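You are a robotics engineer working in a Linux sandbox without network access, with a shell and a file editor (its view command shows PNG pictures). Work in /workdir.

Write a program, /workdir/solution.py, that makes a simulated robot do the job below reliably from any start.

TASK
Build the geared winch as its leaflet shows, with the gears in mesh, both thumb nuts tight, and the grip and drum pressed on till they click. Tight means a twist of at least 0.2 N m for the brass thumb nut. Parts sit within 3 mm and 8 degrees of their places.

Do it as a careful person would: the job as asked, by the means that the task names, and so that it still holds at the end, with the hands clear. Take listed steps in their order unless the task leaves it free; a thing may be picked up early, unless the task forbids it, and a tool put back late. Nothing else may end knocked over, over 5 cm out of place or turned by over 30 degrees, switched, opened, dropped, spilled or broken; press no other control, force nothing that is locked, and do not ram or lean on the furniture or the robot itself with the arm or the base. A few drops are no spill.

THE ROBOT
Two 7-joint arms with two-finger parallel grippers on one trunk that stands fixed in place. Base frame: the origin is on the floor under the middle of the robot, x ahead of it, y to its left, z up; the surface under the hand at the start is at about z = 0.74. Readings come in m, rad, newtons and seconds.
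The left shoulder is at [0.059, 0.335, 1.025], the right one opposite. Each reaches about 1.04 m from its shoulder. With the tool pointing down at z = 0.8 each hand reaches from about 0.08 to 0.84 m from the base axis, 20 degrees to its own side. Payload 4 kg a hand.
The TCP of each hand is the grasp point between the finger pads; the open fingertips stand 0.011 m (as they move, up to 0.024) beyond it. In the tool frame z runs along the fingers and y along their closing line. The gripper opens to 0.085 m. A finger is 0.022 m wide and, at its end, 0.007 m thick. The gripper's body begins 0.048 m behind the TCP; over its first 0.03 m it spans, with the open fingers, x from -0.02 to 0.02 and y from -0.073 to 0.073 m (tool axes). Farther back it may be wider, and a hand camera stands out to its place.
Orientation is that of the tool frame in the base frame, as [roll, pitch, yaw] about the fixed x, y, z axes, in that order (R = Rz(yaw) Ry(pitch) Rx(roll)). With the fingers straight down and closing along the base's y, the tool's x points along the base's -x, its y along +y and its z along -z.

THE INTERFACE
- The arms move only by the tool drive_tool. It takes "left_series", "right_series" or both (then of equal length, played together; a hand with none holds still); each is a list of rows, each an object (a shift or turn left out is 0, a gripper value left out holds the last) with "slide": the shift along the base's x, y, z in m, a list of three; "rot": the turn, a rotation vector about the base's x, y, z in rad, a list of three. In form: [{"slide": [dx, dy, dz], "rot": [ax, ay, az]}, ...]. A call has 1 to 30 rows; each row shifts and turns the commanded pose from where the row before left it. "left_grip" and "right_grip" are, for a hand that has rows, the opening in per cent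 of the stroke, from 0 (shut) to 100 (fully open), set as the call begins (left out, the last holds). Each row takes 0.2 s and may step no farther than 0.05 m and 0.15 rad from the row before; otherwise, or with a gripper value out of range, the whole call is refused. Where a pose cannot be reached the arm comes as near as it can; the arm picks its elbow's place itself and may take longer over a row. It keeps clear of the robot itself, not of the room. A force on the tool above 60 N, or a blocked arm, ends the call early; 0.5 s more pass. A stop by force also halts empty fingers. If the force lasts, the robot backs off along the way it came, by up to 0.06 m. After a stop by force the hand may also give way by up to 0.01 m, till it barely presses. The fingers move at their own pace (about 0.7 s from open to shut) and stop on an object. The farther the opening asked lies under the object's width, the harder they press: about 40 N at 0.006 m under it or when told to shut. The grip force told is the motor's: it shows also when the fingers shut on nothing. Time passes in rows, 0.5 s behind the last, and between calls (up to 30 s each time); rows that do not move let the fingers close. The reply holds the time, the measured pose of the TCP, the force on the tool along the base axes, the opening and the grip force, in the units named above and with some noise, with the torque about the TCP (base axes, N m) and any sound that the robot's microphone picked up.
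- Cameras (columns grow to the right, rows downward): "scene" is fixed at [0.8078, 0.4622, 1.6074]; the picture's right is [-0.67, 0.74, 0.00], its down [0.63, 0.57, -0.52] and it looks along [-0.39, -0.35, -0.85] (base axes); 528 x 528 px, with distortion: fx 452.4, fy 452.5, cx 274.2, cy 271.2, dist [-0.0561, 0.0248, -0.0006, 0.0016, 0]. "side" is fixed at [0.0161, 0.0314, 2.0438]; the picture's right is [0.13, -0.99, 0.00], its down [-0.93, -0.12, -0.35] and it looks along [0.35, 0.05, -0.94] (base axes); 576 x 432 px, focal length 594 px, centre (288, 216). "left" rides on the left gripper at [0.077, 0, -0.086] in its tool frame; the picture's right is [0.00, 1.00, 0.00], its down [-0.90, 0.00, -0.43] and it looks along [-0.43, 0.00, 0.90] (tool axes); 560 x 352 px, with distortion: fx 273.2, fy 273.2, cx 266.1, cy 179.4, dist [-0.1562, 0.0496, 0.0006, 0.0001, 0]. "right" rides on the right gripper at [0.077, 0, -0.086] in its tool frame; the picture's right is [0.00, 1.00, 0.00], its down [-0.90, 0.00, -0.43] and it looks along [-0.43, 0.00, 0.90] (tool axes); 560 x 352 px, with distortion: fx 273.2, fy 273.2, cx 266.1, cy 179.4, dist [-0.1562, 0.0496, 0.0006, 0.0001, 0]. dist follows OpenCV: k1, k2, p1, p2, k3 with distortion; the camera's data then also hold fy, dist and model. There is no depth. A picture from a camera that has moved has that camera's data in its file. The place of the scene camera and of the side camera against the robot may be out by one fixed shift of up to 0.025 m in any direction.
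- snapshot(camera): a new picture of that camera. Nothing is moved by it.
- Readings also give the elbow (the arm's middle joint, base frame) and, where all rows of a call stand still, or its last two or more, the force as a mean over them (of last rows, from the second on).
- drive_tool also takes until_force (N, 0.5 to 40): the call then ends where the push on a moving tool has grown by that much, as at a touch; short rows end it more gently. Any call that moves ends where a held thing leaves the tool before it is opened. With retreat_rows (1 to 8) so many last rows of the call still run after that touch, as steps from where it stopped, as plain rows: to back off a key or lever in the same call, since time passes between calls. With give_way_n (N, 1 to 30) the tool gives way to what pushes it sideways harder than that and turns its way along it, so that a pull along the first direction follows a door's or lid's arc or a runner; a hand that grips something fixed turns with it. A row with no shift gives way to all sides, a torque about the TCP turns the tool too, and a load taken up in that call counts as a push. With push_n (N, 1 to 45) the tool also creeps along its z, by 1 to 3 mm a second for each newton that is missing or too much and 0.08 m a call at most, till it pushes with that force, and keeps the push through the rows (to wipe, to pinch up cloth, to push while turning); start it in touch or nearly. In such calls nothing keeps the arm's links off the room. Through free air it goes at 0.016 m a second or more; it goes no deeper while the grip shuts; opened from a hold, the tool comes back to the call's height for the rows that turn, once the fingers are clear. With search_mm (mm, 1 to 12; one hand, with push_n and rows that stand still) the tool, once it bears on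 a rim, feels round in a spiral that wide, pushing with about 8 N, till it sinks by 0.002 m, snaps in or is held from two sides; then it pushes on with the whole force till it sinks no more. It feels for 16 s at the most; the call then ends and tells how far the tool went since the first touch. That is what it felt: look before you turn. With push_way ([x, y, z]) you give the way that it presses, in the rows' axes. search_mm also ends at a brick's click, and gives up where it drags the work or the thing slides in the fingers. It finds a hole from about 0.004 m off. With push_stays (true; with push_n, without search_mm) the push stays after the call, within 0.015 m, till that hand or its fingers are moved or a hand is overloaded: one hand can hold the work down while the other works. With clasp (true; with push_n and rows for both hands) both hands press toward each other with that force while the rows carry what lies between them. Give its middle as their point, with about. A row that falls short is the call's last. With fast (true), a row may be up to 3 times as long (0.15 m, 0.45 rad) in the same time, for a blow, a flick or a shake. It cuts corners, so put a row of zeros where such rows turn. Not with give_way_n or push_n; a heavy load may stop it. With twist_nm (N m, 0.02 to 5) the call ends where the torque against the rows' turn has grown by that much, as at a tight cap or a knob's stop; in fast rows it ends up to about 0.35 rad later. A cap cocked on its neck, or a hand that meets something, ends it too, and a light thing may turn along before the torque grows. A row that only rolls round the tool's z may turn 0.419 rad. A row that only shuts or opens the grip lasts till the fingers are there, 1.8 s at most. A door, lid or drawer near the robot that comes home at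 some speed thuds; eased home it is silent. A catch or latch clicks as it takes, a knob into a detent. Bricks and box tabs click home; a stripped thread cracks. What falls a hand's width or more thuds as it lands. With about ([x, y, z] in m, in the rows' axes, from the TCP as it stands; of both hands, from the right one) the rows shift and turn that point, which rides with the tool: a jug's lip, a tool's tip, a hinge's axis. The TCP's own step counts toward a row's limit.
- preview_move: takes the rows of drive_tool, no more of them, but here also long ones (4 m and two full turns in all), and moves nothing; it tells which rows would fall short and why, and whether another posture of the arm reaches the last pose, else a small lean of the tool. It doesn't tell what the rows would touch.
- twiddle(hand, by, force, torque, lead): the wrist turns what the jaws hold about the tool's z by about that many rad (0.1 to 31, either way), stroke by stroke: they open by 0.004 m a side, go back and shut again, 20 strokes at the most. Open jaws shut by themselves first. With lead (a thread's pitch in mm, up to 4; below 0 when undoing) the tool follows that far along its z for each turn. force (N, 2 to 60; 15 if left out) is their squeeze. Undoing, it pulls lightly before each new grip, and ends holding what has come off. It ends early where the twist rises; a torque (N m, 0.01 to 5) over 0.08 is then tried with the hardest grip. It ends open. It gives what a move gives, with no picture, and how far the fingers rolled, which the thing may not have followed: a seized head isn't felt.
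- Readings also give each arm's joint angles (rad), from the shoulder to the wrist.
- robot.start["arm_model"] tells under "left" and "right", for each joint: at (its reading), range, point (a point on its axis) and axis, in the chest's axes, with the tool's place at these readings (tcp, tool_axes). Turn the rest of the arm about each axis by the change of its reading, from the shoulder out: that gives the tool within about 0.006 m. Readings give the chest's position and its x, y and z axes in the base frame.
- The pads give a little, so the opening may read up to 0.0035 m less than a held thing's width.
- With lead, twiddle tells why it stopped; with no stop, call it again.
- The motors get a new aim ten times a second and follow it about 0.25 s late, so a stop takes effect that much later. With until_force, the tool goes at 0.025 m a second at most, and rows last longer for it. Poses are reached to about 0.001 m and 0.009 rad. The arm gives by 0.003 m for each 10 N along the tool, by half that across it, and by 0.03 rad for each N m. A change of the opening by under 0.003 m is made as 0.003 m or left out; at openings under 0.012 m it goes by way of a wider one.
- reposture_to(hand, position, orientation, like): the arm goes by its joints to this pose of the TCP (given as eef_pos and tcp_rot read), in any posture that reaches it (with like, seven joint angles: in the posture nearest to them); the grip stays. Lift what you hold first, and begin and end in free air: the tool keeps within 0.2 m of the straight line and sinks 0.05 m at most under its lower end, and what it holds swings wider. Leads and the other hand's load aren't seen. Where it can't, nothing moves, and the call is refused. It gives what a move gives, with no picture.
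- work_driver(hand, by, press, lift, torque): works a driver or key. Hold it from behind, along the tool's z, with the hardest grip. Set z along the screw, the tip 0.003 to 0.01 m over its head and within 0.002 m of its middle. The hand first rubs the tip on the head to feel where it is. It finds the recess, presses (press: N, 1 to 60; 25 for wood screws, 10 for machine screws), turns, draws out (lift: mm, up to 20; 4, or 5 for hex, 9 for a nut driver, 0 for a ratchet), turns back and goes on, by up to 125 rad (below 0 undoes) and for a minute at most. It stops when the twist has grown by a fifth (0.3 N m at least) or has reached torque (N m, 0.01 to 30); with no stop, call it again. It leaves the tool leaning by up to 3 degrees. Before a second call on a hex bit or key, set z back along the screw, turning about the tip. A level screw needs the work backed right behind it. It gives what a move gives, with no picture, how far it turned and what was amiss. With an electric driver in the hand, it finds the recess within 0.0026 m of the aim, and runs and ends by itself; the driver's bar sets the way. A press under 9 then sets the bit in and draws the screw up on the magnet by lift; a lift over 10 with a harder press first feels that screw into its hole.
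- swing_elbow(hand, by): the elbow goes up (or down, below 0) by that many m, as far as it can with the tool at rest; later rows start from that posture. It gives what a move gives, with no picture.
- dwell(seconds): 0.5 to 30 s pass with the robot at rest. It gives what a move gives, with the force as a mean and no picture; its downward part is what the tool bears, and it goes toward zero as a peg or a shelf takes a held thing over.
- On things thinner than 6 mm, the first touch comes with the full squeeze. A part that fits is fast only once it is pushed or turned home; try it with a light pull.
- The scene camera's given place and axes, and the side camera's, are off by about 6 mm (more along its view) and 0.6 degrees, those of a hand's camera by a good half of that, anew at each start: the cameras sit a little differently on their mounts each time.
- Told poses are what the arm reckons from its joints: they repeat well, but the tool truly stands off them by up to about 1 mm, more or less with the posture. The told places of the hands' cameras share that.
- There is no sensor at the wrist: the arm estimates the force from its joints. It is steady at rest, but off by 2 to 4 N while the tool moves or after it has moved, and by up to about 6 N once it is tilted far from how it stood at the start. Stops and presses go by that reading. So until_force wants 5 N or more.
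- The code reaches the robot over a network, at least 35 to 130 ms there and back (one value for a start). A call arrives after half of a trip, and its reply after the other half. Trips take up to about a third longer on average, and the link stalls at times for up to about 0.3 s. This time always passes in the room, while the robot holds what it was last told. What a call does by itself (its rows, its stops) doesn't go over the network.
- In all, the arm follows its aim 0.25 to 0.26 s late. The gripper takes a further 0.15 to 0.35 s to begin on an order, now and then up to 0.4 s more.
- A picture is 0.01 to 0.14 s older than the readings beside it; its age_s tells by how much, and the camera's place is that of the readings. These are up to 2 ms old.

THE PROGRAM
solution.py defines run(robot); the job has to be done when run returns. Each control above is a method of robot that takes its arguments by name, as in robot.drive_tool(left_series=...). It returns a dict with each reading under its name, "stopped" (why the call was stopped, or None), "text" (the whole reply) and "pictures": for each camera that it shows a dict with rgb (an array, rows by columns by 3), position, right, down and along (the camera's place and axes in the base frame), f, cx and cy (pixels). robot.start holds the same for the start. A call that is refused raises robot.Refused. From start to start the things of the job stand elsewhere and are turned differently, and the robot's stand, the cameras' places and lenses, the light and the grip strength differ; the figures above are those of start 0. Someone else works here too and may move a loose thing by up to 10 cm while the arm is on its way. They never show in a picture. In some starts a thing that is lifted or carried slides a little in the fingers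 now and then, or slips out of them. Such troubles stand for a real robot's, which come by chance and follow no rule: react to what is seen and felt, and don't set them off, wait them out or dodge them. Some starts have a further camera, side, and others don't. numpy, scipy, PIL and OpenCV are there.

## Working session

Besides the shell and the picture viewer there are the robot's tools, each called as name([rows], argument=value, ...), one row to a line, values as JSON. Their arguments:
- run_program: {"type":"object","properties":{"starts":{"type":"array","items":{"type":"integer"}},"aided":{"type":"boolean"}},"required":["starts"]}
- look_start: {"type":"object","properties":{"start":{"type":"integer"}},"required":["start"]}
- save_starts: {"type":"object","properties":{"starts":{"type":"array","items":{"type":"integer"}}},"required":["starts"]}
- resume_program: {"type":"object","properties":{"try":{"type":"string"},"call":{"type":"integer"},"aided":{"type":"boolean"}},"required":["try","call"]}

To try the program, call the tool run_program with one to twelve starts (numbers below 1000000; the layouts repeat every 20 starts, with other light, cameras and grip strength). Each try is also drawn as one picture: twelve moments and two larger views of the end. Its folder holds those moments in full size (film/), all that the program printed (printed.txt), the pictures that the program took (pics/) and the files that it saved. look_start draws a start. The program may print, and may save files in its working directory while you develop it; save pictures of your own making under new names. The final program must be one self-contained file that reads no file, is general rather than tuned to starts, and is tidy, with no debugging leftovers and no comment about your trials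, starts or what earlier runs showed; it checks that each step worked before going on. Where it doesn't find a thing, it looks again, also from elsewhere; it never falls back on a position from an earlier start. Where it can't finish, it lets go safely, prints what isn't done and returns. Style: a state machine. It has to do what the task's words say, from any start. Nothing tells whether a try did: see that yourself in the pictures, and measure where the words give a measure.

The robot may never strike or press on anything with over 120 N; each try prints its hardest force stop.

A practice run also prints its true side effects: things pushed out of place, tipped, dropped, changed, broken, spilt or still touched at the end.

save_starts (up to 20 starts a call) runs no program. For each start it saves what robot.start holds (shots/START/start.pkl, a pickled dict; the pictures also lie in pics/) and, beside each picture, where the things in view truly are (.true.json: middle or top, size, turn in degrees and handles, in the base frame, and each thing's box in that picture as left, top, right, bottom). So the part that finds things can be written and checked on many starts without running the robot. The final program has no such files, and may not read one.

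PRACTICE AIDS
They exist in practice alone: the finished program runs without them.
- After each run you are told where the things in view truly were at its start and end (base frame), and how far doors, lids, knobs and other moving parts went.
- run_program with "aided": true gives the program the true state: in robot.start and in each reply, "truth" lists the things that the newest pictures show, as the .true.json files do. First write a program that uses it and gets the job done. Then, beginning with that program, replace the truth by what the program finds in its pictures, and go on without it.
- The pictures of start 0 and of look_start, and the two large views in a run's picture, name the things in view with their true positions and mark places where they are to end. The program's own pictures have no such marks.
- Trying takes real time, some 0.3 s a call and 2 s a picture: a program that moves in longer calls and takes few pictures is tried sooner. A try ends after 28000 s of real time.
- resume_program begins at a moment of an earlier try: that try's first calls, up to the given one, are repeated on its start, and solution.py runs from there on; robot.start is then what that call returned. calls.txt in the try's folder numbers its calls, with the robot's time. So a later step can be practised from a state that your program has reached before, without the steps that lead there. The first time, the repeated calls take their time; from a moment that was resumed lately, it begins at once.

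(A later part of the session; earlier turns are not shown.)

```bash
cd /workdir && cat src/42_plate.py src/44_find.py src/46_check.py src/50_hand.py
```

```text
# ---------------------------------------------------------------- finding the plate and the camera mounts

def hole_likeness(view, grid):
    """On a grid of 1 mm: how much darker an 8 mm spot is than all that lies round it."""
    pixels = view.project(grid)
    grey = view.sample(view.smooth.mean(2), pixels) + 10
    ring = np.zeros((17, 17), np.uint8)
    cv2.circle(ring, (8, 8), 8, 1)
    spot = cv2.GaussianBlur(grey, (0, 0), 1.8)
    return (1 - spot / cv2.erode(cv2.GaussianBlur(grey, (0, 0), 1.0), ring)) * view.inside(pixels, 8)


def hole_is_open(views, place):
    grid = level_grid(Pose(place), 12 * MM, 12 * MM, MM)
    return np.mean([hole_likeness(view, grid)[9:16, 9:16].max() for view in views]) > 0.3


def find_plate(view):
    """The base plate's pose from its row of four holes and its DRIVE label, or None."""
    grid = level_grid(Pose([0.55, 0, PLATE_Z]), 0.35, 0.45, MM)
    likeness = hole_likeness(view, grid)
    peaks = (likeness > 0.2) & (likeness == ndimage.maximum_filter(likeness, 9))
    spots = grid[peaks]
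    span, best = (AXLE_Y[0] - AXLE_Y[-1]) * MM, (None, 0.25)
    for first, last in np.argwhere(abs(np.linalg.norm(spots[:, None] - spots, axis=-1) - span) < 5 * MM):
        row = np.linspace(spots[first], spots[last], 4)
        if np.linalg.norm(row[:, None] - spots, axis=-1).min(1).max() > 2.5 * MM:
            continue
        along = row[0] - row[-1]
        pose = Pose(row.mean(0), turn(UP * np.arctan2(-along[0], along[1])))
        labels = pose.apply([DRIVE_LABEL, -DRIVE_LABEL])
        colours = [view.sample(view.smooth, view.project(level_grid(Pose(p, pose.rot), 3 * MM, 12 * MM, MM)))
                   .mean((0, 1)) + 1 for p in labels]
        if colours[0][0] / colours[0][1] > 1.15 * colours[1][0] / colours[1][1]:
            pose, match = fit(PLATE, [view], pose, [5 * MM, 5 * MM, 10 * MM, 0.01, 0.01, 0.03], (4, 3, 3, 2, 1.5))
            best = max(best, (pose, match), key=lambda pair: pair[1])
    return best[0]


def plate_hole_pixels(view, plate):
    """{hole's index: pixel of its centre} for the plate's holes that show clearly."""
    grid = level_grid(plate, 30 * MM, 85 * MM, MM)
    likeness = np.clip(hole_likeness(view, grid), 0, 0.4)
    votes = sum(likeness[15:46, 70 + round(y):101 + round(y)] for y in AXLE_Y)
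    shift = (np.array([*np.unravel_index(votes.argmax(), votes.shape), 15]) - 15) * MM
    found = {}
    for index, hole in enumerate(plate.apply(PLATE.holes + shift)):
        pose, match = fit(PLATE_HOLE, [view], Pose(hole), [3 * MM, 3 * MM, 1e-6, 1e-6, 1e-6, 1e-6], (4, 3, 2, 2, 2))
        if match > 0.5 and view.inside(view.project(pose.pos), 12):
            found[index] = view.project(pose.pos)
    return found


def calibrate(views, plate):
    """The camera's mount and the plate's pose that explain all views, with the typical miss in pixels."""
    seen = [(view, plate_hole_pixels(view, plate)) for view in views]
    seen = [(view, holes) for view, holes in seen if len(holes) >= 3]
    if len(seen) < 5:
        return np.zeros(6), plate, np.inf

    def plate_at(x):
        return Pose([*(plate.pos[:2] + x[6:8] * MM), PLATE_Z + x[8] * MM], turn(UP * x[9] * MM) @ plate.rot)

    def misses(x):
        holes = plate_at(x).apply(PLATE.holes)
        for view in views:
            view.correct(x[:6] * MM)
        pixel = [view.project(holes[list(found)]) - list(found.values()) for view, found in seen]
        return np.r_[np.concatenate(pixel).ravel(), x[:3] * 0.05, x[3:6] * 0.04, x[8] * 0.5]

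    best = least_squares(misses, np.zeros(10))
    best = least_squares(misses, best.x, loss="soft_l1", f_scale=0.3)
    return best.x[:6] * MM, plate_at(best.x), np.sqrt(np.mean(misses(best.x)[:-7] ** 2))


# ---------------------------------------------------------------- finding the parts

FAINT = 0.25  # a score up to this tells of no part
FAIR = 0.35  # a score from this on is acted upon
CLEAR = 0.6  # a score from this on needs no second look
LEANING = np.array([3 * MM, 3 * MM, 2 * MM, 0.2, 0.2, 0.2])
RESTING = np.array([3 * MM, 3 * MM, 1e-6, 1e-5, 1e-5, 0.2])


def board_grid(plate):
    """Points on the bare board."""
    grid = level_grid(plate @ BOARD_ON_PLATE, 145 * MM, 370 * MM, 5 * MM).reshape(-1, 3)
    return grid[(abs(plate.inverse().apply(grid)[:, :2]) > [50 * MM, 130 * MM]).any(1)]


def allow_for_board(view, plate):
    view.balance(board_grid(plate))
    corners = (plate @ BOARD_ON_PLATE).apply(BOARD.lumps[0][:4])
    view.discount(np.concatenate([line(a, b, 700)[0] for a, b in zip(corners, np.roll(corners, 1, 0))]))


def mosaic(views, colour, grid):
    """The mean likeness to a colour, at the grid's points, in the views that show them."""
    total, count = np.zeros(grid.shape[:2], np.float32), np.full(grid.shape[:2], 1e-3, np.float32)
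    for view in views:
        pixels = view.project(grid)
        shown = view.shows(pixels)
        total += view.sample(view.tints[colour], pixels) * shown
        count += shown
    return total / count


def white_pattern(views, frame, half_sizes, stencil, headings):
    """(score, pose) where a stencil of +1 for white and -1 for not white, in cells of 2 mm, fits best."""
    grid = level_grid(frame, *half_sizes, 2 * MM)
    white, side = mosaic(views, "white", grid), int(np.hypot(*stencil.shape)) | 1
    weights = np.where(stencil > 0, 1 / (stencil > 0).sum(), -1 / (stencil < 0).sum()).astype(np.float32)
    found, centre = [], (np.array(stencil.shape[::-1]) - 1) / 2
    for heading in headings:
        warp = cv2.getRotationMatrix2D(centre.tolist(), heading / DEG, 1.0)
        warp[:, 2] += side // 2 - centre
        score = cv2.filter2D(white, -1, cv2.warpAffine(weights, warp, (side, side)), borderType=cv2.BORDER_CONSTANT)
        at = np.unravel_index(score.argmax(), score.shape)
        found.append((score[at], Pose(grid[at], frame.rot).spun(heading)))
    return max(found, key=lambda pair: pair[0])


def find_leaflet(views, plate):
    """The pose of the leaflet's foot (x into the leaflet), or None."""
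    stencil = np.pad(np.ones((6, 210)), ((6, 0), (6, 6)), constant_values=-1)
    score, pose = white_pattern(views, plate @ at_mm(230, 0, -23), (0.13, 0.5), stencil, np.arange(-30, 31) * DEG)
    return pose if score > 0.4 else None


def blobs(kind, views, room):
    """Places where a patch of the part's colour and size stands out, clearest first; a standing axle shows its top."""
    grid = level_grid(room.plate @ at_mm(20, 0, 0), 0.25, 0.6, 2 * MM)
    grid[..., 2] = relief(room.supports(kind), grid, 0)
    size, score = 0.6 * kind.shape.radius / (2 * MM), 0
    for height in (4 * MM, kind.shape.height) if kind is AXLE else (7 * MM,):
        likeness = mosaic(views, kind.colour, grid + UP * height)
        score = np.maximum(score, cv2.GaussianBlur(likeness, (0, 0), size) - cv2.GaussianBlur(likeness, (0, 0), 2.2 * size))
    peaks = (score > 0.06) & (score == ndimage.maximum_filter(score, 9))
    return grid[peaks][np.argsort(-score[peaks])] + UP * 7 * MM


def agreement(view, kind, pose, shifts):
    """How well the picture's colours and edges agree with the part, for each shift of its pose."""
    middle = Part(kind, pose).middle
    moves = view.project(middle + shifts) - view.project(middle)
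    lumps = [np.clip(view.project(pose.apply(lump)), -50, view.size + 50) for lump in kind.shape.lumps]
    corner = np.floor(np.concatenate(lumps).min(0)).astype(int) - 6
    size = np.ceil(np.concatenate(lumps).max(0)).astype(int) + 7 - corner
    body = np.zeros(size[::-1], np.uint8)
    for lump in lumps:
        cv2.fillConvexPoly(body, cv2.convexHull(np.round((lump - corner) * 16).astype(np.int32)), 1, shift=4)
    ring = cv2.dilate(body, cv2.getStructuringElement(cv2.MORPH_ELLIPSE, (9, 9))) - body
    stencil = np.zeros((*body.shape, 3), np.float32)
    stencil[..., 0] = 0.5 * (body / body.sum() - ring / ring.sum())
    _, pixels, normals = edges_in(view, kind.shape, pose)
    doubled = np.c_[normals[:, 0] ** 2 - normals[:, 1] ** 2, 2 * normals[:, 0] * normals[:, 1]]
    columns, rows = np.clip(np.round(pixels - corner).astype(int), 0, size - 1).T
    np.add.at(stencil[..., 1:], (rows, columns), doubled / max(len(pixels), 1))
    first = np.floor(moves.min(0)).astype(int)
    window = (size + np.ceil(moves.max(0)).astype(int) - first + 1).tolist()
    cut = np.c_[np.eye(2), -(corner + first)]
    evidence = np.dstack([cv2.warpAffine(image, cut, window) for image in (view.tints[kind.colour], view.edges)])
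    return view.sample(cv2.matchTemplate(evidence, stencil, cv2.TM_CCORR), moves - first)


def best_shift(kind, views, pose, shifts):
    """(score, pose) after the shift at which the part agrees best with the views."""
    score = np.mean([agreement(view, kind, pose, shifts) for view in views], axis=0)
    return score.max(), pose.shifted(shifts[score.argmax()])


def guesses(kind, views, room, near, reach, step):
    """(score, pose) for each attitude of a round part that rests within `reach` of a place, best first."""
    spread = level_grid(Pose(), reach, reach, 0.8 * MM).reshape(-1, 3)
    levels = product((room.fixed(SURFACES), room.supports(kind)), (-6 * MM, 3 * MM))
    shifts = np.unique(np.concatenate([spread + np.outer(relief(blocks, near + spread, margin) - BOARD_Z, UP)
                                       for blocks, margin in levels]), axis=0)
    found = []
    for rot in kind.shape.attitudes(step):
        if not kind.reversible or rot[2, 2] > -1e-6:
            foot = near - rot[:, 2] * kind.shape.height / 2
            pose = Pose([*foot[:2], BOARD_Z - (kind.shape.hull @ rot[2]).min()], rot)
            found.append(best_shift(kind, views, pose, shifts))
    return sorted(found, key=lambda pair: -pair[0])


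def refine(kind, views, pose, slack):
    """(score, pose) after fitting the part's edges, for a gear over all ways that its teeth may stand."""
    shape = kind.shape
    for _ in range(2 if shape.teeth > 1 else 0):
        starts = [pose.spun(k * 2 * np.pi / 96) for k in range(96 // shape.teeth)]
        pose, _ = max((fit(shape, views, start, slack, (4, 3, 2)) for start in starts), key=lambda pair: pair[1])
    pose, match = fit(shape, views, pose, slack)
    return match + 0.5 * best_shift(kind, views, pose, np.zeros((1, 3)))[0], pose


def dull_known_things(views, room):
    """Let only a lost axle glint, not the tops of the studs or of the parts that are in their places."""
    studs = [Part(AXLE, room.plate @ at_mm(0, y, 10)) for y in STUD_Y]
    parts = [part for part in room.loose if room.is_racked(part) or part.kind not in (AXLE, BRIDGE)]
    for view, part in product(views, [*studs, *parts, *room.built.values()]):
        points = part.hull
        view.dull(np.c_[points[:, :2], np.maximum(points[:, 2], points[:, 2].max() - 12 * MM)])


def glint(view, pose):
    """How clearly (0 to 1) an axle glints: on its upper end where it stands, else all along its side."""
    heights = np.linspace(3 * MM, 35 * MM, 9) if pose.tilt > 30 * DEG else [AXLE.shape.height]
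    rings = pose.apply([circle(3.5 * MM if len(heights) > 1 else MM, z, 16)[0] for z in heights])
    return np.percentile(view.sample(view.glints, view.project(rings)).max(1), 30)


def doubt(part, views, supports):
    """How much less likely a part is for reaching into what it rests on, or for being steel that does not glint."""
    dullness = 0.22 - 0.3 * max(glint(view, part.pose) for view in views) if part.kind is AXLE else 0
    return ramp(-clearance(supports, part.hull, 0), 2 * MM, 12 * MM) + dullness


def pinpoint(kind, views, room, rough):
    """(score, exact pose) of such a part where a rough one lies; on level ground it hardly leans."""
    supports = room.supports(kind)
    if kind is AXLE:
        dull_known_things(views, room)
    if kind is BRIDGE:
        levels = np.unique(relief(supports, rough.hull, 3 * MM))
        starts = [Pose([*rough.pose.pos[:2], z], turn(UP * rough.pose.heading)) for z in levels]
        trials = [(fit(kind.shape, views, pose, slack, (8, 6, 4, 3))[0], slack)
                  for pose in starts for slack in (RESTING, LEANING)]
    else:
        ranked = [pose for _, pose in guesses(kind, views, room, rough.middle, 14 * MM, 15 * DEG)]
        trials = [(pose, LEANING) for pose in ranked[:6]]
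        for tilt in (0, np.pi / 2, np.pi):
            trials += [(pose, RESTING) for pose in ranked if abs(pose.tilt - tilt) < 0.01][:1]
    fitted, odds, lengths = [], [], []
    for start, slack in trials:
        score, pose = refine(kind, views, start, slack)
        part = Part(kind, pose)
        level = np.ptp([relief(supports, part.hull, margin) for margin in (0, 2 * MM)]) < MM
        fitted.append((score - doubt(part, views, supports), pose))
        odds.append((0.2 if level else 0.08) * (slack is RESTING) - 0.15 * (pose.tilt > 2))
        lengths.append(sum(len(edges_in(view, kind.shape, pose)[0]) for view in views) + 1)
    weights = np.sqrt(np.array(lengths) / max(lengths))
    return fitted[np.argmax(np.array([score - 0.4 for score, _ in fitted]) * weights + odds)]


def identify(rough, views, room, wanted):
    """(score, exact pose) of a part; the score is 0 where another of the wanted kinds fits the pictures better."""
    kind = rough.kind
    if room.is_racked(rough):
        taken = hole_is_open(views, rough.pose.pos + UP * RACK_DEPTH)
        return float(not taken), fit(RACKED_AXLE, views, rough.pose, RESTING)[0]
    score, pose = pinpoint(kind, views, room, rough)
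    rivals = [rival for group in LOOK_ALIKES if kind in group for rival in group if rival in wanted - {kind}]
    return score * all(pinpoint(rival, views, room, rough)[0] < score + 0.1 for rival in rivals), pose


def sightings(kind, views, room):
    """(score, part) for all that may be a part of this kind in a survey, away from known things of its colour."""
    if kind is BRIDGE:
        stencil = np.pad(np.ones((14, 113)), 4, constant_values=-1)
        frame = room.plate @ at_mm(-60, 0, 0)
        score, top = white_pattern(views, frame, (0.26, 0.4), stencil, np.arange(-90, 90, 2) * DEG)
        return [(score, Part(kind, top.shifted(-UP * 5 * MM)))]
    if kind is AXLE:
        dull_known_things(views, room)
    known = [part for part in [*room.built.values(), *room.loose] if part.kind.colour == kind.colour]
    blocks = [room.things()[0], *(block for part in known for block in part.blocks)]
    column, found = np.outer(np.arange(-10, 50, 10), UP * MM), []
    for place in [place for place in blobs(kind, views, room) if clearance(blocks, place + column, 1) > 4 * MM][:12]:
        showing = [view for view in views if view.shows(view.project(place), 15)]
        showing.sort(key=lambda view: np.linalg.norm(view.pos - place))
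        if showing:
            ranked = guesses(kind, showing[:3], room, place, 10 * MM, 30 * DEG)
            found.append(max(((score - doubt(Part(kind, pose), showing, room.supports(kind)), Part(kind, pose))
                              for score, pose in ranked), key=lambda pair: pair[0]))
    return found


def likeliest(kinds, seen):
    """One part for each of the kinds, each at a place of its own, chosen from (score, part) pairs."""
    places, best = [], {}
    for score, part in sorted(seen, key=lambda pair: -pair[0]):
        place = next((k for k, other in enumerate(places) if other.distance(part.middle) < 17 * MM), len(places))
        places += [part] * (place == len(places))
        best.setdefault((part.kind, place), (score, part))
    scores = np.array([[best.get((kind, place), [0])[0] for place in range(len(places))] for kind in kinds], ndmin=2)
    pairs = zip(*linear_sum_assignment(np.where(scores > FAINT, scores, 0), maximize=True))
    return [best[kinds[row], place][1] for row, place in pairs if scores[row, place] > FAINT]


def find_on_peg(step, views, seat, highest):
    """(score, pose) of a step's part at its seat, or up to so far above it."""
    if step.kind is AXLE:
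        return float(not hole_is_open(views, seat.pos - UP * step.rest * MM)), seat
    heights = np.arange((step.home - step.rest - 1) * MM, highest, MM)
    spread = level_grid(Pose(), 0.8 * MM, 0.8 * MM, 0.8 * MM).reshape(-1, 3)
    _, pose = best_shift(step.kind, views, seat, np.concatenate([spread + UP * height for height in heights]))
    return refine(step.kind, views, pose, np.array([0.3 * MM, 0.3 * MM, MM, 0.005, 0.005, 0.2]))


# ---------------------------------------------------------------- the hand, and ways to hold a part

STROKE = 85 * MM
CAMERA_ON_TOOL = np.array([77, 0, -86]) * MM


def fingertip(opening):
    """How far beyond the TCP the fingers end."""
    return np.sqrt((57.15 * MM) ** 2 - (opening / 2 - 4.9 * MM) ** 2) - 33.2 * MM


def shell(x, y, z, step):
    """Points on the faces of a box, from its (low, high) along each axis in mm."""
    ticks = [np.linspace(low, high, int(np.ceil((high - low) / step)) + 1) for low, high in (x, y, z)]
    points = np.stack(np.meshgrid(*ticks), -1).reshape(-1, 3)
    return points[((points == points.min(0)) | (points == points.max(0))).any(1)] * MM


HOUSING = np.concatenate([
    shell((-20, 20), (-73, 73), (-100, -48), 12),  # gripper's body
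    shell((30, 102), (-28, 28), (-125, -83), 12),  # camera
    shell((-58, -20), (-30, 30), (-125, -83), 12),  # box opposite the camera
    shell((-48, 48), (-48, 48), (-260, -100), 12),  # wrist
])


@lru_cache
def finger_points(narrow, wide):
    """The room that the fingers take as they go between two openings."""
    tip, inner, outer = fingertip(narrow) / MM, narrow / 2 / MM, wide / 2 / MM
    finger = np.concatenate([shell((-11, 11), (inner, outer + 7), (tip - 6, tip), 3.2),
                             shell((-11, 11), (inner, outer + 13.5), (tip - 38, tip - 6), 5.5),
                             shell((-15, 15), (inner + 7, outer + 32), (tip - 65, tip - 38), 6.5)])
    return np.concatenate([finger, finger * [1, -1, 1]])


def hand_block(tool):
    return box_mm((0, 0), (0, 0), (-400, 25), 105).placed(tool)


@dataclass(frozen=True)
class Grasp:
    """The tool's pose at a part, the waist between its jaws, the opening to come and go with, and the drawback."""
    tool: Pose
    waist: Waist
    opening: float
    cost: float

    @property
    def fingers(self):
        return finger_points(self.waist.width * MM, self.opening)


@dataclass(eq=False)
class Load(Part):
    """A held part; its pose is in the tool's axes."""
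    grasp: Grasp


def with_openings(tool, waist, cost):
    return [Grasp(tool, waist, (waist.width + play) * MM, cost + drawback) for play, drawback in ((12, 0), (7, 0.8))]


def grasps_at(shape, waist, leans, drawback):
    """Ways to hold a waist across the y axis; good ones have long contact with the pads, little lean and roomy jaws."""
    width, length = waist.width * MM, waist.high - waist.low
    tip = fingertip(width)
    contact = np.outer(np.arange(waist.low + 0.25, waist.high, 0.5), UP * MM)
    wider = [block for block in shape.blocks if block.radius > width / 2 + MM]
    for lean, side, depth in product(leans, range(-9, 10, 3), np.arange(length + 6, 2, -1.5 if length < 25 else -3)):
        rot = turn([0, lean * DEG, 0]) @ pointing_down(0)
        height = waist.high - depth if abs(lean) <= 90 else waist.low + depth
        tool = Pose(np.array([side, 0, height]) * MM - rot[:, 2] * tip, rot)
        across, _, along = tool.inverse().apply(contact).T
        touch = 0.5 * np.sum((abs(across) < 9.5 * MM) & (along < tip) & (along > tip - 28 * MM))
        if touch >= 4 and clearance(wider, tool.apply(finger_points(width, width + 12 * MM)), MM) >= MM:
            cost = drawback + 2 * ramp(touch, min(18, length), 3) ** 2 + (lean / 35) ** 2 + (side / 9) ** 2
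            yield from with_openings(tool.shifted([waist.aside * MM, 0, 0]), waist, cost)


def grasps_by_ends(shape):
    """Ways to hold a lying round part between its end faces; they serve to move it into the open."""
    waist = Waist(shape.height / MM, 0, shape.height / MM)
    rot = turn([np.pi / 2, 0, 0])
    for side, beyond in product((0, -4.5, 4.5, -9, 9), (6, 2, -1)):
        tip = np.array([side * MM, 0, 0]) + rot[:, 2] * beyond * MM + UP * shape.height / 2
        yield from with_openings(Pose(tip - rot[:, 2] * fingertip(shape.height), rot), waist, 7 + abs(side) / 9 - beyond / 6)


@lru_cache
def grasps(kind, for_seat):
    """All ways to hold a part for its seat, or else for putting it by; best first."""
    leans = range(-60, 61, 10) if for_seat or kind.reversible or kind is BRIDGE else range(-180, 180, 10)
    found = [grasp for rank, waist in enumerate(kind.waists) for grasp in grasps_at(kind.shape, waist, leans, 3 * rank)]
    if not for_seat and kind is not BRIDGE:
        found += grasps_by_ends(kind.shape)
    return sorted(found, key=lambda grasp: grasp.cost)
```

```bash
cd /workdir && cat src/70_room.py src/10_kin.py; cat dv.py ed.py devwrap.py devlay.py devcfg.py
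```

```text
# ---------------------------------------------------------------- the room, and planning moves in it

TIGHT = 1.2 * MM
ROOMY = 12 * MM
HOVER_Z = 0.875


@dataclass(frozen=True)
class Choice:
    """A tool pose to work at, its drawback, and how far above its rest a part is let go there."""
    tool: Pose = None
    cost: float = np.inf
    drop: float = 0.0


@dataclass(frozen=True)
class Seat:
    """A part's pose at rest, the spins about its axis (degrees) that do as well, and its depth on a peg or in a hole."""
    pose: Pose
    spins: range
    depth: float = 0.0

    def choices(self, load):
        drops = np.arange(0, max(self.depth - 5 * MM, MM), 3 * MM)[:6]
        tools = [self.pose.spun(spin * DEG) @ load.pose.inverse() for spin in self.spins]
        return [Choice(tool.shifted(UP * drop), drop / (3 * MM) + 0.1 * abs(tool.rot[0, 0]), drop)
                for tool in tools for drop in drops]


@dataclass(frozen=True)
class Spot:
    """A free place on the board, where a part is set down as nearly upright as the grasp allows."""
    point: np.ndarray

    def choices(self, load):
        for pitch in range(-60, 61, 10):
            rot = pointing_down(0) @ turn([0, pitch * DEG, 0])
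            held = Part(load.kind, Pose(rot=rot) @ load.pose)
            tool = Pose(-np.array([*held.middle[:2], held.hull[:, 2].min()]), rot)
            cost = held.pose.tilt / (4 * DEG) + abs(pitch) / 60
            for yaw, drop in product(range(0, 360, 30), (0, 8 * MM)):
                yield Choice(Pose(self.point + UP * drop).spun(yaw * DEG) @ tool, cost + drop / (4 * MM), drop)


class Room:
    def __init__(self, arms):
        self.arms = arms
        self.plate = Pose([0.45, 0, PLATE_Z])
        self.leaflet = None
        self.loose = []
        self.built = {}

    def fixed(self, blocks):
        return [block.placed(self.plate) for block in blocks]

    def things(self, without=None):
        """All that stands on the bench, as blocks."""
        parts = [part for part in [*self.loose, *self.built.values()] if part is not without]
        leaflet = LEAFLET.placed(self.leaflet) if self.leaflet else LEAFLET_UNKNOWN.placed(self.plate)
        return [leaflet, *self.fixed([WALL, *FIXTURES]), *(block for part in parts for block in part.blocks)]

    def supports(self, kind):
        """What a part of this kind may have come to rest on."""
        parts = [*self.built.values(), *(part for part in self.loose if part.kind is BRIDGE is not kind)]
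        return [*self.fixed(SURFACES + FIXTURES), *(block for part in parts for block in part.blocks)]

    def is_racked(self, part):
        return part.kind is AXLE and any(np.linalg.norm(part.pose.pos - (self.plate @ slot).pos) < 4 * MM for slot in RACK_SLOTS)

    def forget(self, part):
        self.loose = [other for other in self.loose if other is not part]
        self.built = {step: other for step, other in self.built.items() if other is not part}

    def in_the_way(self, arm):
        """What a travelling hand keeps clear of."""
        hands = [hand_block(other.pose) for other in self.arms if other is not arm]
        return [*self.fixed([LITTER]), *hands, *self.things()]

    def clear_of_all(self, arm, tool, way, points):
        """The nearest pose along a way at which a hand is in free air."""
        blocks = self.in_the_way(arm)
        poses = (tool.shifted(way * distance) for distance in np.arange(0, 0.2, 5 * MM))
        return next((pose for pose in poses if clearance(blocks, pose.apply(points), 1) > ROOMY + 3 * MM),
                    tool.shifted(way * 0.08))

    def route(self, arm, goal, lowest):
        """Poses by which the arm can swing to a goal, or None; short and low, but by no detour below the `lowest`."""
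        if arm.joints_for(goal) is None:
            return None
        here, roll, blocks, points = arm.aim, arm.roll_to(goal), self.in_the_way(arm), arm.points
        margin = min(clearance(blocks, pose.apply(points), ROOMY) for pose in (here, goal)) - 4 * MM

        @lru_cache(None)
        def is_clear(*ends):
            start, end = (arm.reading("joint angles") if pose is here else arm.joints_for(pose) for pose in ends)
            if start is None or end is None:
                return False
            count = int(abs(end - start) @ [80, 80, 40, 60, 30, 30, 10]) + 2
            poses = (arm.kinematics.forward(joints)[0] for joints in np.linspace(end, start, count, endpoint=False))
            return all(clearance(blocks, pose.apply(points), ROOMY) >= margin for pose in poses)

        def detours(pose):
            inward = unit((arm.kinematics.shoulder - pose.pos) * [1, 1, 0])
            steps = ((0.02, 0), (0.05, 0), (0.05, 0.06), (0.1, 0.03), (0.16, 0.1))
            return enumerate([[], *([pose.shifted(UP * up + inward * back)] for up, back in steps)])

        starts = [(rank, first + rolled) for rank, first in detours(here)
                  for rolled in [[[here, *first][-1].spun(roll)]] * int(abs(roll) > 0.5) + [[]]]
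        hubs = [(0, []), (7 - 2 * lowest, [Pose([0.38, (here.pos[1] + goal.pos[1]) / 2, 1.0], arm.home.rot)])]
        ends = [(rank + 20 * (rank < lowest), last) for rank, last in detours(goal) if arm.can_glide([goal, *last])]
        ranked = sorted(product(starts, hubs, ends), key=lambda legs: sum(leg[0] for leg in legs))
        routes = ([stop for _, leg in legs for stop in leg] + [goal] for legs in ranked)
        return next((stops for stops in routes if all(is_clear(*pair) for pair in pairwise([here, *stops]))), None)

    def viewpoint(self, arm, point, back, yaw, pitch=0):
        """A free pose that points the tool at a place from a distance, leaning no more than it must; or None."""
        across = np.cross(UP, unit((point - arm.kinematics.shoulder) * [1, 1, 0]))
        blocks = self.in_the_way(arm)
        for farther, lean in product((0, 0.03), (0, -10, 10, -20, 20, -30)):
            rot = turn(across * lean * DEG) @ pointing_down(yaw * DEG) @ turn([0, pitch * DEG, 0])
            pose = Pose(point - (back + farther) * rot[:, 2], rot)
            if arm.joints_for(pose) is not None and clearance(blocks, pose.apply(arm.points), ROOMY) >= ROOMY:
                return pose
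        return None

    def viewpoints(self, arm, point, back):
        """Poses round a place: first two that see it from opposite sides, then the most different others."""
        poses = [pose for yaw in range(0, 360, 30) if (pose := self.viewpoint(arm, point, back, yaw))]
        eye = {pose: unit(pose.apply(CAMERA_ON_TOOL) - point) for pose in poses}
        roll = {pose: abs(arm.roll_to(pose)) for pose in poses}
        pairs = combinations(sorted(poses, key=roll.get), 2)
        chosen = list(max(pairs, default=poses, key=lambda pair: np.linalg.norm(eye[pair[0]] - eye[pair[1]])
                          - 0.02 * roll[pair[0]] - 0.3 * abs(eye[pair[0]][2] - eye[pair[1]][2])))
        while len(chosen) < min(4, len(poses)):
            chosen.append(max(poses, key=lambda pose: min(np.linalg.norm(eye[pose] - eye[c]) for c in chosen)))
        return chosen

    def resting_places(self, kind, near):
        """Places where a part can be put by, to be taken up afresh; the roomiest first."""
        if kind is BRIDGE:
            return [Seat(self.plate @ BRIDGE_REST, range(0, 360, 180))]
        spots = level_grid(self.plate @ at_mm(-30, 0, -14), 0.1, 0.34, 20 * MM).reshape(-1, 3)
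        blocks = [*self.things(), *self.fixed(SURFACES[2:])]
        room = np.min([block.distance(spots + UP * 5 * MM) for block in blocks], axis=0)
        best = np.argsort(0.05 * np.linalg.norm(spots - near, axis=1) - np.minimum(room, 70 * MM))
        return [Spot(spot) for spot in spots[best[:9:4]]]


class Planner:
    """Chooses how a hand takes a part and how it stands to put it down."""

    def __init__(self, room, part=None):
        self.arms, self.surfaces, self.things = room.arms, room.fixed(SURFACES), room.things(without=part)

    def best(self, arm, choices, fingers, limit=np.inf, backwards=False):
        """The choice with the least drawback that the arm can reach, and leave upwards and perhaps backwards too."""
        best = Choice(cost=limit)
        for choice in sorted(choices, key=lambda choice: choice.cost):
            if choice.cost >= best.cost - 0.1:
                break
            tool = choice.tool
            poses = [tool, *(tool.shifted(way * max(HOVER_Z - tool.pos[2], 0.03) / max(way[2], 0.7))
                             for way in [UP, -tool.axis][:1 + backwards])]
            if clearance(self.surfaces, tool.apply(fingers), TIGHT) < TIGHT or not arm.can_glide(poses):
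                continue
            room = clearance(self.things, tool.apply(fingers), ROOMY)
            cost = choice.cost + ramp(room, ROOMY, TIGHT) ** 2 + arm.reluctance(tool)
            if room >= TIGHT and cost < best.cost:
                housing = np.concatenate([pose.apply(HOUSING) for pose in poses])
                blocks = [*self.surfaces, *self.things, *(hand_block(a.home) for a in self.arms if a is not arm)]
                if clearance(blocks, housing, ROOMY) >= ROOMY / 2:
                    best = Choice(tool, cost, choice.drop)
        return best if best.tool else Choice()

    def pick(self, arm, part, grasp, limit):
        kind, ends = part.kind, [part.pose]
        if kind.reversible:
            ends.append(part.pose @ Pose(UP * kind.shape.height, turn([np.pi, 0, 0])))
        tools = [end.spun(way * DEG) @ grasp.tool for end in ends for way in grasp.waist.ways]
        choices = [Choice(tool, ((np.pi - tool.tilt) / (35 * DEG)) ** 2 + 0.1 * abs(tool.rot[0, 0]) + 3 * tool.rot[2, 1] ** 2)
                   for tool in tools if tool.tilt > 115 * DEG]
        return self.best(arm, choices, grasp.fingers, limit, backwards=True)

    def place(self, arm, load, goal, limit=np.inf):
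        return self.best(arm, goal.choices(load), load.grasp.fingers, limit)

    def plan(self, arm, part, goal):
        """The grasp that suits both the part and the goal best, or None."""
        best, limit = None, np.inf
        for grasp in grasps(part.kind, isinstance(goal, Seat)):
            if grasp.cost > limit - 0.25:
                break
            pick = self.pick(arm, part, grasp, limit - grasp.cost)
            if pick.tool:
                load = Load(part.kind, grasp.tool.inverse().spun(-grasp.waist.ways[0] * DEG), grasp)
                place = self.place(arm, load, goal, limit - grasp.cost - pick.cost)
                if place.tool:
                    limit = grasp.cost + pick.cost + place.cost
                    best = Grasp(pick.tool, grasp.waist, grasp.opening, limit)
        return best


class Kinematics:
    """Joint angles that put the tool at a pose with the elbow straight up."""

    def __init__(self, model, chest):
        self.at = np.array(model["at"])
        self.limits = np.array(model["range"])
        self.points = np.array(model["point"]) + chest
        self.axes = np.array([unit(a) for a in model["axis"]])
        self.tcp = np.array(model["tcp"]) + chest
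        self.tool_axes = np.array(model["tool_axes"]).T
        tool, points, axes = self.forward(np.zeros(7))
        self.upright = tool.rot
        self.signs = np.sign(axes.sum(axis=1))
        self.shoulder = np.array([*points[0, :2], points[1, 2]])
        self.upper, self.fore, self.hand = np.diff([points[1, 2], points[3, 2], points[5, 2], tool.pos[2]])

    def forward(self, joints):
        """The tool's pose, and a point on each joint's axis and its direction."""
        rot, shift, points, axes = np.eye(3), np.zeros(3), [], []
        for point, axis, angle in zip(self.points, self.axes, joints - self.at):
            points.append(rot @ point + shift)
            axes.append(rot @ axis)
            rot = rot @ turn(axis * angle)
            shift = points[-1] - rot @ point
        return Pose(rot @ self.tcp + shift, rot @ self.tool_axes), np.array(points), np.array(axes)

    def solve(self, pose, margin=0.12):
        wrist = pose.pos - self.hand * pose.axis - self.shoulder
        span = np.linalg.norm(wrist)
        bend = (span**2 - self.upper**2 - self.fore**2) / (2 * self.upper * self.fore)
        if abs(bend) > 0.955:
            return None
        elbow = np.arccos(bend)
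        heading = np.arctan2(wrist[1], wrist[0])
        lift = np.arccos(wrist[2] / span) - np.arctan2(self.fore * np.sin(elbow), self.upper + self.fore * bend)
        rest = (turn(UP * heading) @ turn([0, lift + elbow, 0])).T @ pose.rot @ self.upright.T
        roll = np.arctan(rest[1, 2] / rest[0, 2]) if abs(rest[0, 2]) > 1e-6 else 0.0
        rest = turn(-UP * roll) @ rest
        pitch, spin = np.arctan2(rest[0, 2], rest[2, 2]), np.arctan2(rest[1, 0], rest[1, 1])
        joints = np.array([heading, lift, 0.0, elbow, roll, pitch, spin]) * self.signs
        inside = (joints > self.limits[:, 0] + margin) & (joints < self.limits[:, 1] - margin)
        return joints if inside.all() and abs(pitch) > 0.3 else None
import glob,pickle,sys
for f in sorted(glob.glob('/workdir/src/[0-8]*.py')): exec(compile(open(f).read(),f,'exec'))
from mont import mont
np.set_printoptions(precision=3,suppress=True,linewidth=200)
def mkview(s,mount):
    R=Rotation.from_euler('xyz',s['rot']).as_matrix()
    v=View(s['pic'],mount,np.array(s['pos'])+R@[0.077,0,-0.086]); v.shot=s; return v
def ortho(v,c,half,res,grid=10,U=(0,-1,0),W=(-1,0,0)):
    a=np.arange(-half[0],half[0],res); b=np.arange(-half[1],half[1],res)
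    A,B=np.meshgrid(a,b); X=np.array(c)+A[...,None]*MM*np.array(U)+B[...,None]*MM*np.array(W)
    px=v.project(X); o=cv2.remap(v.rgb,px.astype(np.float32),None,cv2.INTER_CUBIC).clip(0,255)[...,::-1].astype(np.uint8).copy()
    for g in np.arange(-600,600,grid):
      for h in np.arange(-600,600,grid):
        if abs(g)<half[0] and abs(h)<half[1]: cv2.circle(o,(int(round((g+half[0])/res)),int(round((h+half[1])/res))),1,(255,0,255) if g and h else (255,255,0),-1)
    return o
def overlay(v,items,c,half=50,scale=4):
    px=v.project(np.array(c)); 
    A=np.array([[scale,0,(half-px[0])*scale],[0,scale,(half-px[1])*scale]])
    o=cv2.warpAffine(v.rgb,A,(int(2*half*scale),)*2,flags=cv2.INTER_CUBIC).clip(0,255)[...,::-1].astype(np.uint8).copy()
    for sh,po in items:
        for p in edges_in(v,sh,po)[1]:
            q=A@[p[0],p[1],1]; cv2.circle(o,(int(q[0]*16),int(q[1]*16)),14,(255,0,255) ,-1,cv2.LINE_AA,4)
    return o
TT=pickle.load(open('/workdir/truth.pkl','rb')); CAL=pickle.load(open('/workdir/cal.pkl','rb'))
STARTS=[22,24,26,27,28,29,30,31,32,35,36,37]
def load(s):
    S=pickle.load(open(glob.glob('/workdir/runs/00[56]_start%d/shots.pkl'%s)[0],'rb'))
    V=[mkview(q,CAL[s,q['hand']][0]) for q in S]
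    P=Pose((CAL[s,'left'][1]+CAL[s,'right'][1])/2*[1,1,0]+UP*PLATE_Z)
    for v in V: allow_for_board(v,P)
    return V,P

KN={'short spacer':SHORT_SPACER,'tall spacer':TALL_SPACER,'red drive pinion':PINION,'green double gear':GREEN_GEAR,'blue double gear':BLUE_GEAR,'yellow output gear':OUTPUT_GEAR,'bridge pillar':PILLAR,'brass thumb nut':NUT,'red drive grip':GRIP,'yellow winding drum':DRUM,'steel axle':AXLE}
def mid(k,p): return p.apply(UP*k.shape.height/2)
def shots(run):
    S=[]
    for f in sorted(glob.glob('/workdir/runs/%s/shots[0-9]*.pkl'%run)): S+=pickle.load(open(f,'rb'))
    for s in S:
        if s['pic']['rgb'].ndim<3: s['pic']['rgb']=cv2.imdecode(s['pic']['rgb'],1)
    return S
def sview(s,tool=False):
    R=Rotation.from_euler('xyz',s['rot']).as_matrix(); T=Pose(s['pos'],R)
    v=View(s['pic'],s['mount'],T.apply(CAMERA_ON_TOOL)); v.shot=s; v.tool=T
    if not tool: allow_for_board(v,Pose(*s['plate']))
    return v
def fake_room(s):
    k=int(s['tag'].split()[1]); r=Room([]); r.plate=Pose(*s['plate'])
    for st in STEPS[:k]: r.built[st]=Part(st.kind,r.plate@at_mm(0,st.y,st.home))
    if k<12: r.loose=[Part(BRIDGE,r.plate@BRIDGE_REST)]
    return r,k
def groups(S,state):
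    G=[]
    for s in S:
        if s['tag'].startswith(state):
            if G and G[-1][-1]['tag']==s['tag'] and s['n']-G[-1][-1]['n']<=(9 if state!='survey' else 12): G[-1].append(s)
            else: G.append([s])
    return G
NK={v:k for k,v in KN.items()}; NK[BRIDGE]='winch bridge'
def sub(p,a,b):
    p='/workdir/'+p; s=open(p).read(); assert s.count(a)==1,(p,a,s.count(a)); open(p,'w').write(s.replace(a,b))
def between(p,a,b,new):
    p='/workdir/'+p; s=open(p).read(); assert s.count(a)==1,(p,a,s.count(a)); i=s.index(a); j=s.index(b,i+len(a)) if b else len(s); open(p,'w').write(s[:i]+new+s[j:])
H,A,R,M,F,K,C='src/50_hand.py','src/60_arm.py','src/70_room.py','src/80_machine.py','src/44_find.py','src/40_kit.py','src/46_check.py'


# ======== DEV WRAPPER
import pickle as _pk, builtins as _bi, time as _tm, traceback as _tb
_log=open('log.txt','w'); np.set_printoptions(precision=1,suppress=True,linewidth=220)
def _L(*a): _bi.print(*a,file=_log,flush=True)
def print(*a): _L('!!',_D.n,*a); _bi.print(_D.n,*a)
_T0=_tm.time()
class _D: known=[]; n=0; shots=[]; state=''; B=None; truth=None; override=True; drops=set(); rng=np.random.default_rng(1)
class _Proxy:
    def __init__(s,r): s._r=r; s.start=r.start; s.Refused=r.Refused
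    def __getattr__(s,name):
        def call(**k):
            _D.n+=1
            try: r=getattr(s._r,name)(**k)
            except s.Refused as e: _L('  ',_D.n,name,'REFUSED',str(e)[:60],np.array(k.get('position',0))*1e3,np.array(k.get('like',0)),_D.B.arm.reading('joint angles')); raise
            h=k.get('hand') or k.get('camera') or ('left' if 'left_series' in k else 'right')
            if name=='snapshot':
                a=[a for a in _D.B.arms if a.hand==h][0]; _D.truth=r.get('truth'); _D.known=[t for t in _D.known if _D.n-t['n']<40 and not any(t['name']==u['name'] and np.linalg.norm(np.subtract(t['centre'],u['centre']))<.002 for u in _D.truth or [])]+[dict(u,n=_D.n) for u in _D.truth or []]; p=dict(r['pictures'][h]); p['rgb']=cv2.imencode('.png',p['rgb'])[1]
                _D.shots.append(dict(n=_D.n,tag='%s %d %s'%(_D.state,17-len(_D.B.todo),_D.B.step.kind.name),hand=h,pic=p,pos=a.reading('eef_pos'),rot=a.reading('tcp_rot'),truth=_D.truth,mount=a.mount,plate=(_D.B.room.plate.pos,_D.B.room.plate.rot),aplate=a.plate and (a.plate.pos,a.plate.rot),load=a.load and (a.load.pose.pos,a.load.pose.rot)))
                return r
            ex=[l for l in r['text'].split('\n') if not l.startswith(('left_','right_','chest','time','stopped','left joints','right joints'))]
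            o={a:b for a,b in k.items() if a in('until_force','push_n','search_mm','left_grip','right_grip')}
            if r['stopped'] or ex or 'push_n' in o or k.get(h+'_grip')==0:
                _L('  ',_D.n,name[:5],h[0],'t%.0f'%r['time'],np.array(r[h+'_eef_pos'])*1e3,'F',np.array(r[h+'_ft_force']),'w%.1f'%(r[h+'_opening']*1e3),*['%s=%.0f'%(a[:5],b) for a,b in o.items()],(r['stopped'] or '').replace('the force on the tool changed by as much as was asked','FELT').split('; the commanded')[0][:130],*ex)
            return r
        return call
def _tr(kind,p):
    T=[t for t in (_D.known if _D.state=='survey' else _D.truth or []) if kind.name.split()[-1] in t['name'] and (kind.name.split()[0] in t['name'])]
    if not T: return ''
    t=min(T,key=lambda t:np.linalg.norm(np.array(t['centre'])-p)); return 'err %s tilt %s'%((p-t['centre'])*1e3,t['tilt'])
def _spy(name,fmt):
    f=globals()[name]
    def g(*a,**k):
        t=_tm.process_time(); r=f(*a,**k); _L('    %s %.1fs'%(name,_tm.process_time()-t),fmt(a,r)); return r
    globals()[name]=g
def _pp(k,p): return '%s tilt %.0f hd %.1f %s'%(Part(k,p).middle*1e3,p.tilt/DEG,p.heading/DEG,_tr(k,Part(k,p).middle))
_spy('calibrate',lambda a,r:'%d views %s %s hd %.1f rms %.2f'%(len(a[0]),r[0]*1e3,r[1].pos*1e3,r[1].heading*1e3,r[2]))
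_spy('pinpoint',lambda a,r:'%s %.2f %s'%(a[0].name,r[0],_pp(a[0],r[1])))
_spy('identify',lambda a,r:'%s %d views %.2f %s'%(a[0].kind.name,len(a[1]),r[0],_pp(a[0].kind,r[1]) if a[0].kind is AXLE else ''))
_spy('likeliest',lambda a,r:'%d of %d; '%(len(r),len(a[0]))+'; '.join('%.2f %s %s'%(sc,(p.middle*1e3).round(),_tr(p.kind,p.middle)) for sc,p in sorted(a[1],key=lambda x:-x[0])[:99] if p.kind is _D.B.step.kind and sc>FAINT)[:330])
_spy('find_leaflet',lambda a,r:r and '%s %.0f'%(r.pos*1e3,r.heading/DEG))
_spy('find_on_peg',lambda a,r:'%.2f d %s %s'%(r[0],(r[1].pos-a[2].pos)*1e3,_pp(a[0].kind,r[1])))
_fop=find_on_peg
def find_on_peg(step,views,seat,highest):
    r=_fop(step,views,seat,highest)
    T=[t for t in _D.truth or [] if step.kind.name.split()[-1] in t['name'] and np.linalg.norm((t['centre']-seat.pos)[:2])<.004]
    if T and _D.override:
        z=T[0]['centre'][2]-step.kind.shape.height/2-PLATE_Z
        if (r[0]<FAIR or (r[1].pos[2]-PLATE_Z>(step.home+4)*MM and (_D.B.fastened or not step.fastening))) and z<(step.home+2 if _D.B.fastened or not step.fastening else 50)*MM:
            print('FALSE ALARM',step.kind.name,r[0],r[1].pos-seat.pos); return 1,Pose([*seat.pos[:2],z+PLATE_Z],seat.rot)
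    return r
_plan=Planner.plan
def _plan2(s,arm,part,goal):
    t=_tm.process_time(); r=_plan(s,arm,part,goal)
    if _D.state=='pick' or not r: _L('    plan %.1fs'%(_tm.process_time()-t),arm.hand,r and 'lean %.0f tip %s open %.0f cost %.2f tooltilt %.0f'%(np.arccos(min(1,abs(r.tool.axis@part.pose.axis)))/DEG,part.pose.inverse().apply(r.tool.apply(UP*fingertip(r.waist.width*MM)))*1e3,r.opening*1e3,r.cost,180-r.tool.tilt/DEG))
    return r
Planner.plan=_plan2
def _hook(name):
    f=getattr(Builder,name)
    def g(s):
        _D.state=name
        if name in('locate','survey','recover','screw','press','finish','put_by'):
            _L(_D.n,name.upper(),17-len(s.todo),s.todo[0].kind.name if s.todo else '','t%.0f real%.0f'%(s.arm.reply['time'],_tm.time()-_T0))
        k=17-len(s.todo)
        if name=='lower' and 'truth' in s.robot.start:
            s.arm.look(); _L('    in hand',_pp(s.arm.load.kind,s.arm.pose@s.arm.load.pose))
        if name=='carry' and k in _D.drops:
            _D.drops.remove(k); a=s.arm; way=(s.seat().pose.pos-a.aim.pos)*[1,1,0]; fr=_D.rng.uniform(.05,1.05)
            g=s.room.clear_of_all(a,a.aim.shifted(way*fr+np.r_[_D.rng.uniform(-1,1,2)*_JIT,0]),UP,a.points); g=g if a.can_glide([a.aim,g]) else a.aim; s.travel(g); _L('FORCED DROP',fr,g.pos*1e3)
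            a.glide(g.shifted(unit(way)*.03),10*MM,**{a.hand+'_grip':(a.load.grasp.waist.width+5)/.85})
        r=f(s)
        if name=='next' and 17-len(s.todo)>=_STOP: return State.FINISH
        if name=='lower': _L('    lower end let_go %.1f drop %.0f'%(s.let_go*1e3,s.place.drop*1e3))
        return r
    setattr(Builder,name,g)
for _s in State:
    if _s is not State.END: _hook(_s.name.lower())
def run(robot):
    _D.B=Builder(_Proxy(robot))
    if 'truth' in robot.start:
        T=np.array([t['centre'][:2] for t in robot.start['truth']]); lay=max(_LAY,key=lambda n:sum(np.linalg.norm(T-c,axis=1).min()<.002 for c in _LAY[n])/len(_LAY[n]))
        _D.drops=set(_DROPS.get(lay,())); _D.rng=np.random.default_rng(lay+_SEED); _L('layout',lay,_D.drops)
    try: _D.B.run()
    except Exception: _L(_tb.format_exc()); _bi.print(_tb.format_exc()[-600:])
    finally:
        for i in range(0,len(_D.shots),90): _pk.dump(_D.shots[i:i+90],open('shots%d.pkl'%(i//90),'wb'))
_LAY={0: [[0.439, 0.475], [0.529, 0.305], [0.635, 0.001], [0.571, -0.133], [0.428, -0.079], [0.501, -0.24], [0.724, 0.387], [0.648, 0.068], [0.415, 0.115], [0.372, 0.175], [0.593, 0.287], [0.409, -0.21]], 1: [[0.429, 0.373], [0.282, 0.331], [0.562, -0.331], [0.565, -0.148], [0.365, -0.15], [0.283, -0.258], [0.524, 0.254], [0.585, 0.237], [0.365, 0.015], [0.302, 0.087], [0.62, 0.32], [0.458, -0.331]], 2: [[0.431, 0.207], [0.466, 0.032], [0.751, -0.216], [0.745, -0.331], [0.542, -0.22], [0.43, -0.131], [0.721, 0.235], [0.723, 0.32], [0.515, -0.035], [0.613, 0.145], [0.68, 0.151], [0.488, -0.358]], 3: [[0.233, 0.066], [0.429, 0.168], [0.548, -0.317], [0.543, -0.253], [0.408, -0.328], [0.463, -0.224], [0.535, 0.407], [0.52, 0.135], [0.315, 0.015], [0.282, 0.351], [0.541, 0.074], [0.248, -0.171]], 4: [[0.423, 0.388], [0.568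, 0.212], [0.73, -0.059], [0.764, -0.203], [0.594, -0.243], [0.489, -0.26], [0.774, 0.055], [0.754, 0.161], [0.515, 0.065], [0.575, 0.457], [0.787, 0.362], [0.466, -0.052]], 5: [[0.379, 0.368], [0.472, 0.416], [0.651, 0.0], [0.646, -0.263], [0.375, -0.209], [0.475, -0.108], [0.666, 0.409], [0.647, 0.279], [0.415, 0.065], [0.471, 0.114], [0.654, 0.096], [0.513, -0.206]], 6: [[0.592, 0.297], [0.426, 0.055], [0.644, -0.258], [0.679, -0.132], [0.585, -0.137], [0.487, -0.27], [0.644, 0.456], [0.665, 0.283], [0.465, 0.065], [0.594, 0.363], [0.7, 0.205], [0.389, -0.161]], 7: [[0.405, 0.134], [0.407, 0.362], [0.518, -0.338], [0.59, -0.299], [0.377, -0.215], [0.289, -0.27], [0.588, 0.325], [0.6, 0.275], [0.365, -0.035], [0.478, 0.111], [0.595, 0.204], [0.303, -0.09]], 8: [[0.412, 0.251], [0.387, 0.064], [0.689, -0.091], [0.708, -0.302], [0.379, -0.136], [0.571, -0.264], [0.704, 0.084], [0.676, 0.183], [0.465, 0.015], [0.576, 0.217], [0.682, 0.409], [0.498, -0.265]], 9: [[0.305, 0.236], [0.503, 0.254], [0.573, -0.123], [0.518, -0.37], [0.333, -0.38], [0.288, -0.118], [0.574, 0.093], [0.527, 0.311], [0.365, -0.085], [0.285, 0.162], [0.525, 0.138], [0.417, 0.009]], 10: [[0.367, 0.022], [0.539, 0.261], [0.633, -0.164], [0.592, -0.439], [0.377, -0.279], [0.472, -0.299], [0.674, 0.18], [0.619, 0.309], [0.415, -0.085], [0.472, 0.263], [0.652, 0.257], [0.527, -0.418]], 11: [[0.411, 0.219], [0.343, 0.101], [0.516, -0.223], [0.61, -0.368], [0.381, -0.266], [0.226, -0.08], [0.5, 0.136], [0.532, 0.065], [0.315, -0.085], [0.397, 0.308], [0.516, 0.192], [0.454, -0.32]], 12: [[0.503, 0.31], [0.403, 0.247], [0.673, -0.199], [0.722, -0.375], [0.387, -0.288], [0.379, -0.387], [0.679, 0.127], [0.667, -0.069], [0.465, -0.085], [0.398, 0.075], [0.7, 0.177], [0.41, -0.019]], 13: [[0.513, 0.085], [0.415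, 0.277], [0.697, 0.022], [0.678, -0.209], [0.522, -0.344], [0.612, -0.333], [0.646, 0.246], [0.667, 0.06], [0.465, -0.035], [0.532, 0.342], [0.697, 0.24], [0.399, 0.003]], 14: [[0.469, 0.474], [0.366, 0.435], [0.621, -0.071], [0.625, 0.134], [0.562, -0.238], [0.361, -0.225], [0.63, 0.018], [0.632, 0.263], [0.415, 0.115], [0.348, 0.269], [0.662, 0.501], [0.477, -0.04]], 15: [[0.362, 0.243], [0.445, 0.241], [0.622, 0.127], [0.639, -0.108], [0.336, 0.083], [0.418, -0.311], [0.652, 0.376], [0.638, 0.277], [0.415, 0.015], [0.531, 0.403], [0.706, 0.298], [0.428, -0.195]], 16: [[0.231, 0.291], [0.364, 0.049], [0.493, -0.299], [0.576, -0.296], [0.247, 0.006], [0.411, -0.3], [0.532, 0.241], [0.55, 0.147], [0.315, 0.015], [0.238, 0.161], [0.497, 0.173], [0.355, -0.173]], 17: [[0.4, 0.357], [0.324, 0.347], [0.518, -0.219], [0.518, -0.064], [0.426, -0.177], [0.331, -0.208], [0.531, 0.41], [0.57, 0.3], [0.365, 0.115], [0.481, 0.358], [0.58, 0.431], [0.286, 0.063]], 18: [[0.377, 0.193], [0.443, 0.406], [0.638, -0.075], [0.638, -0.255], [0.49, -0.276], [0.374, -0.288], [0.633, 0.172], [0.598, 0.223], [0.415, 0.065], [0.509, 0.402], [0.6, 0.278], [0.461, 0.005]], 19: [[0.463, 0.303], [0.605, 0.317], [0.75, -0.214], [0.683, -0.212], [0.481, -0.212], [0.456, -0.127], [0.669, 0.316], [0.721, 0.201], [0.515, -0.035], [0.649, 0.168], [0.749, 0.127], [0.463, 0.085]]}
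_SEED=1; _JIT=0.03; _STOP=99
_DROPS={12:(0,5,9,13),13:(4,8,12,16),14:(1,6,10,14),15:(3,7,11,15),16:(2,4,9,14),17:(5,8,12,15),18:(6,10,13,16),19:(3,7,11,12),0:(4,9,13,15),1:(5,6,14,16),2:(7,8,10,12),3:(0,9,11,15)}
```

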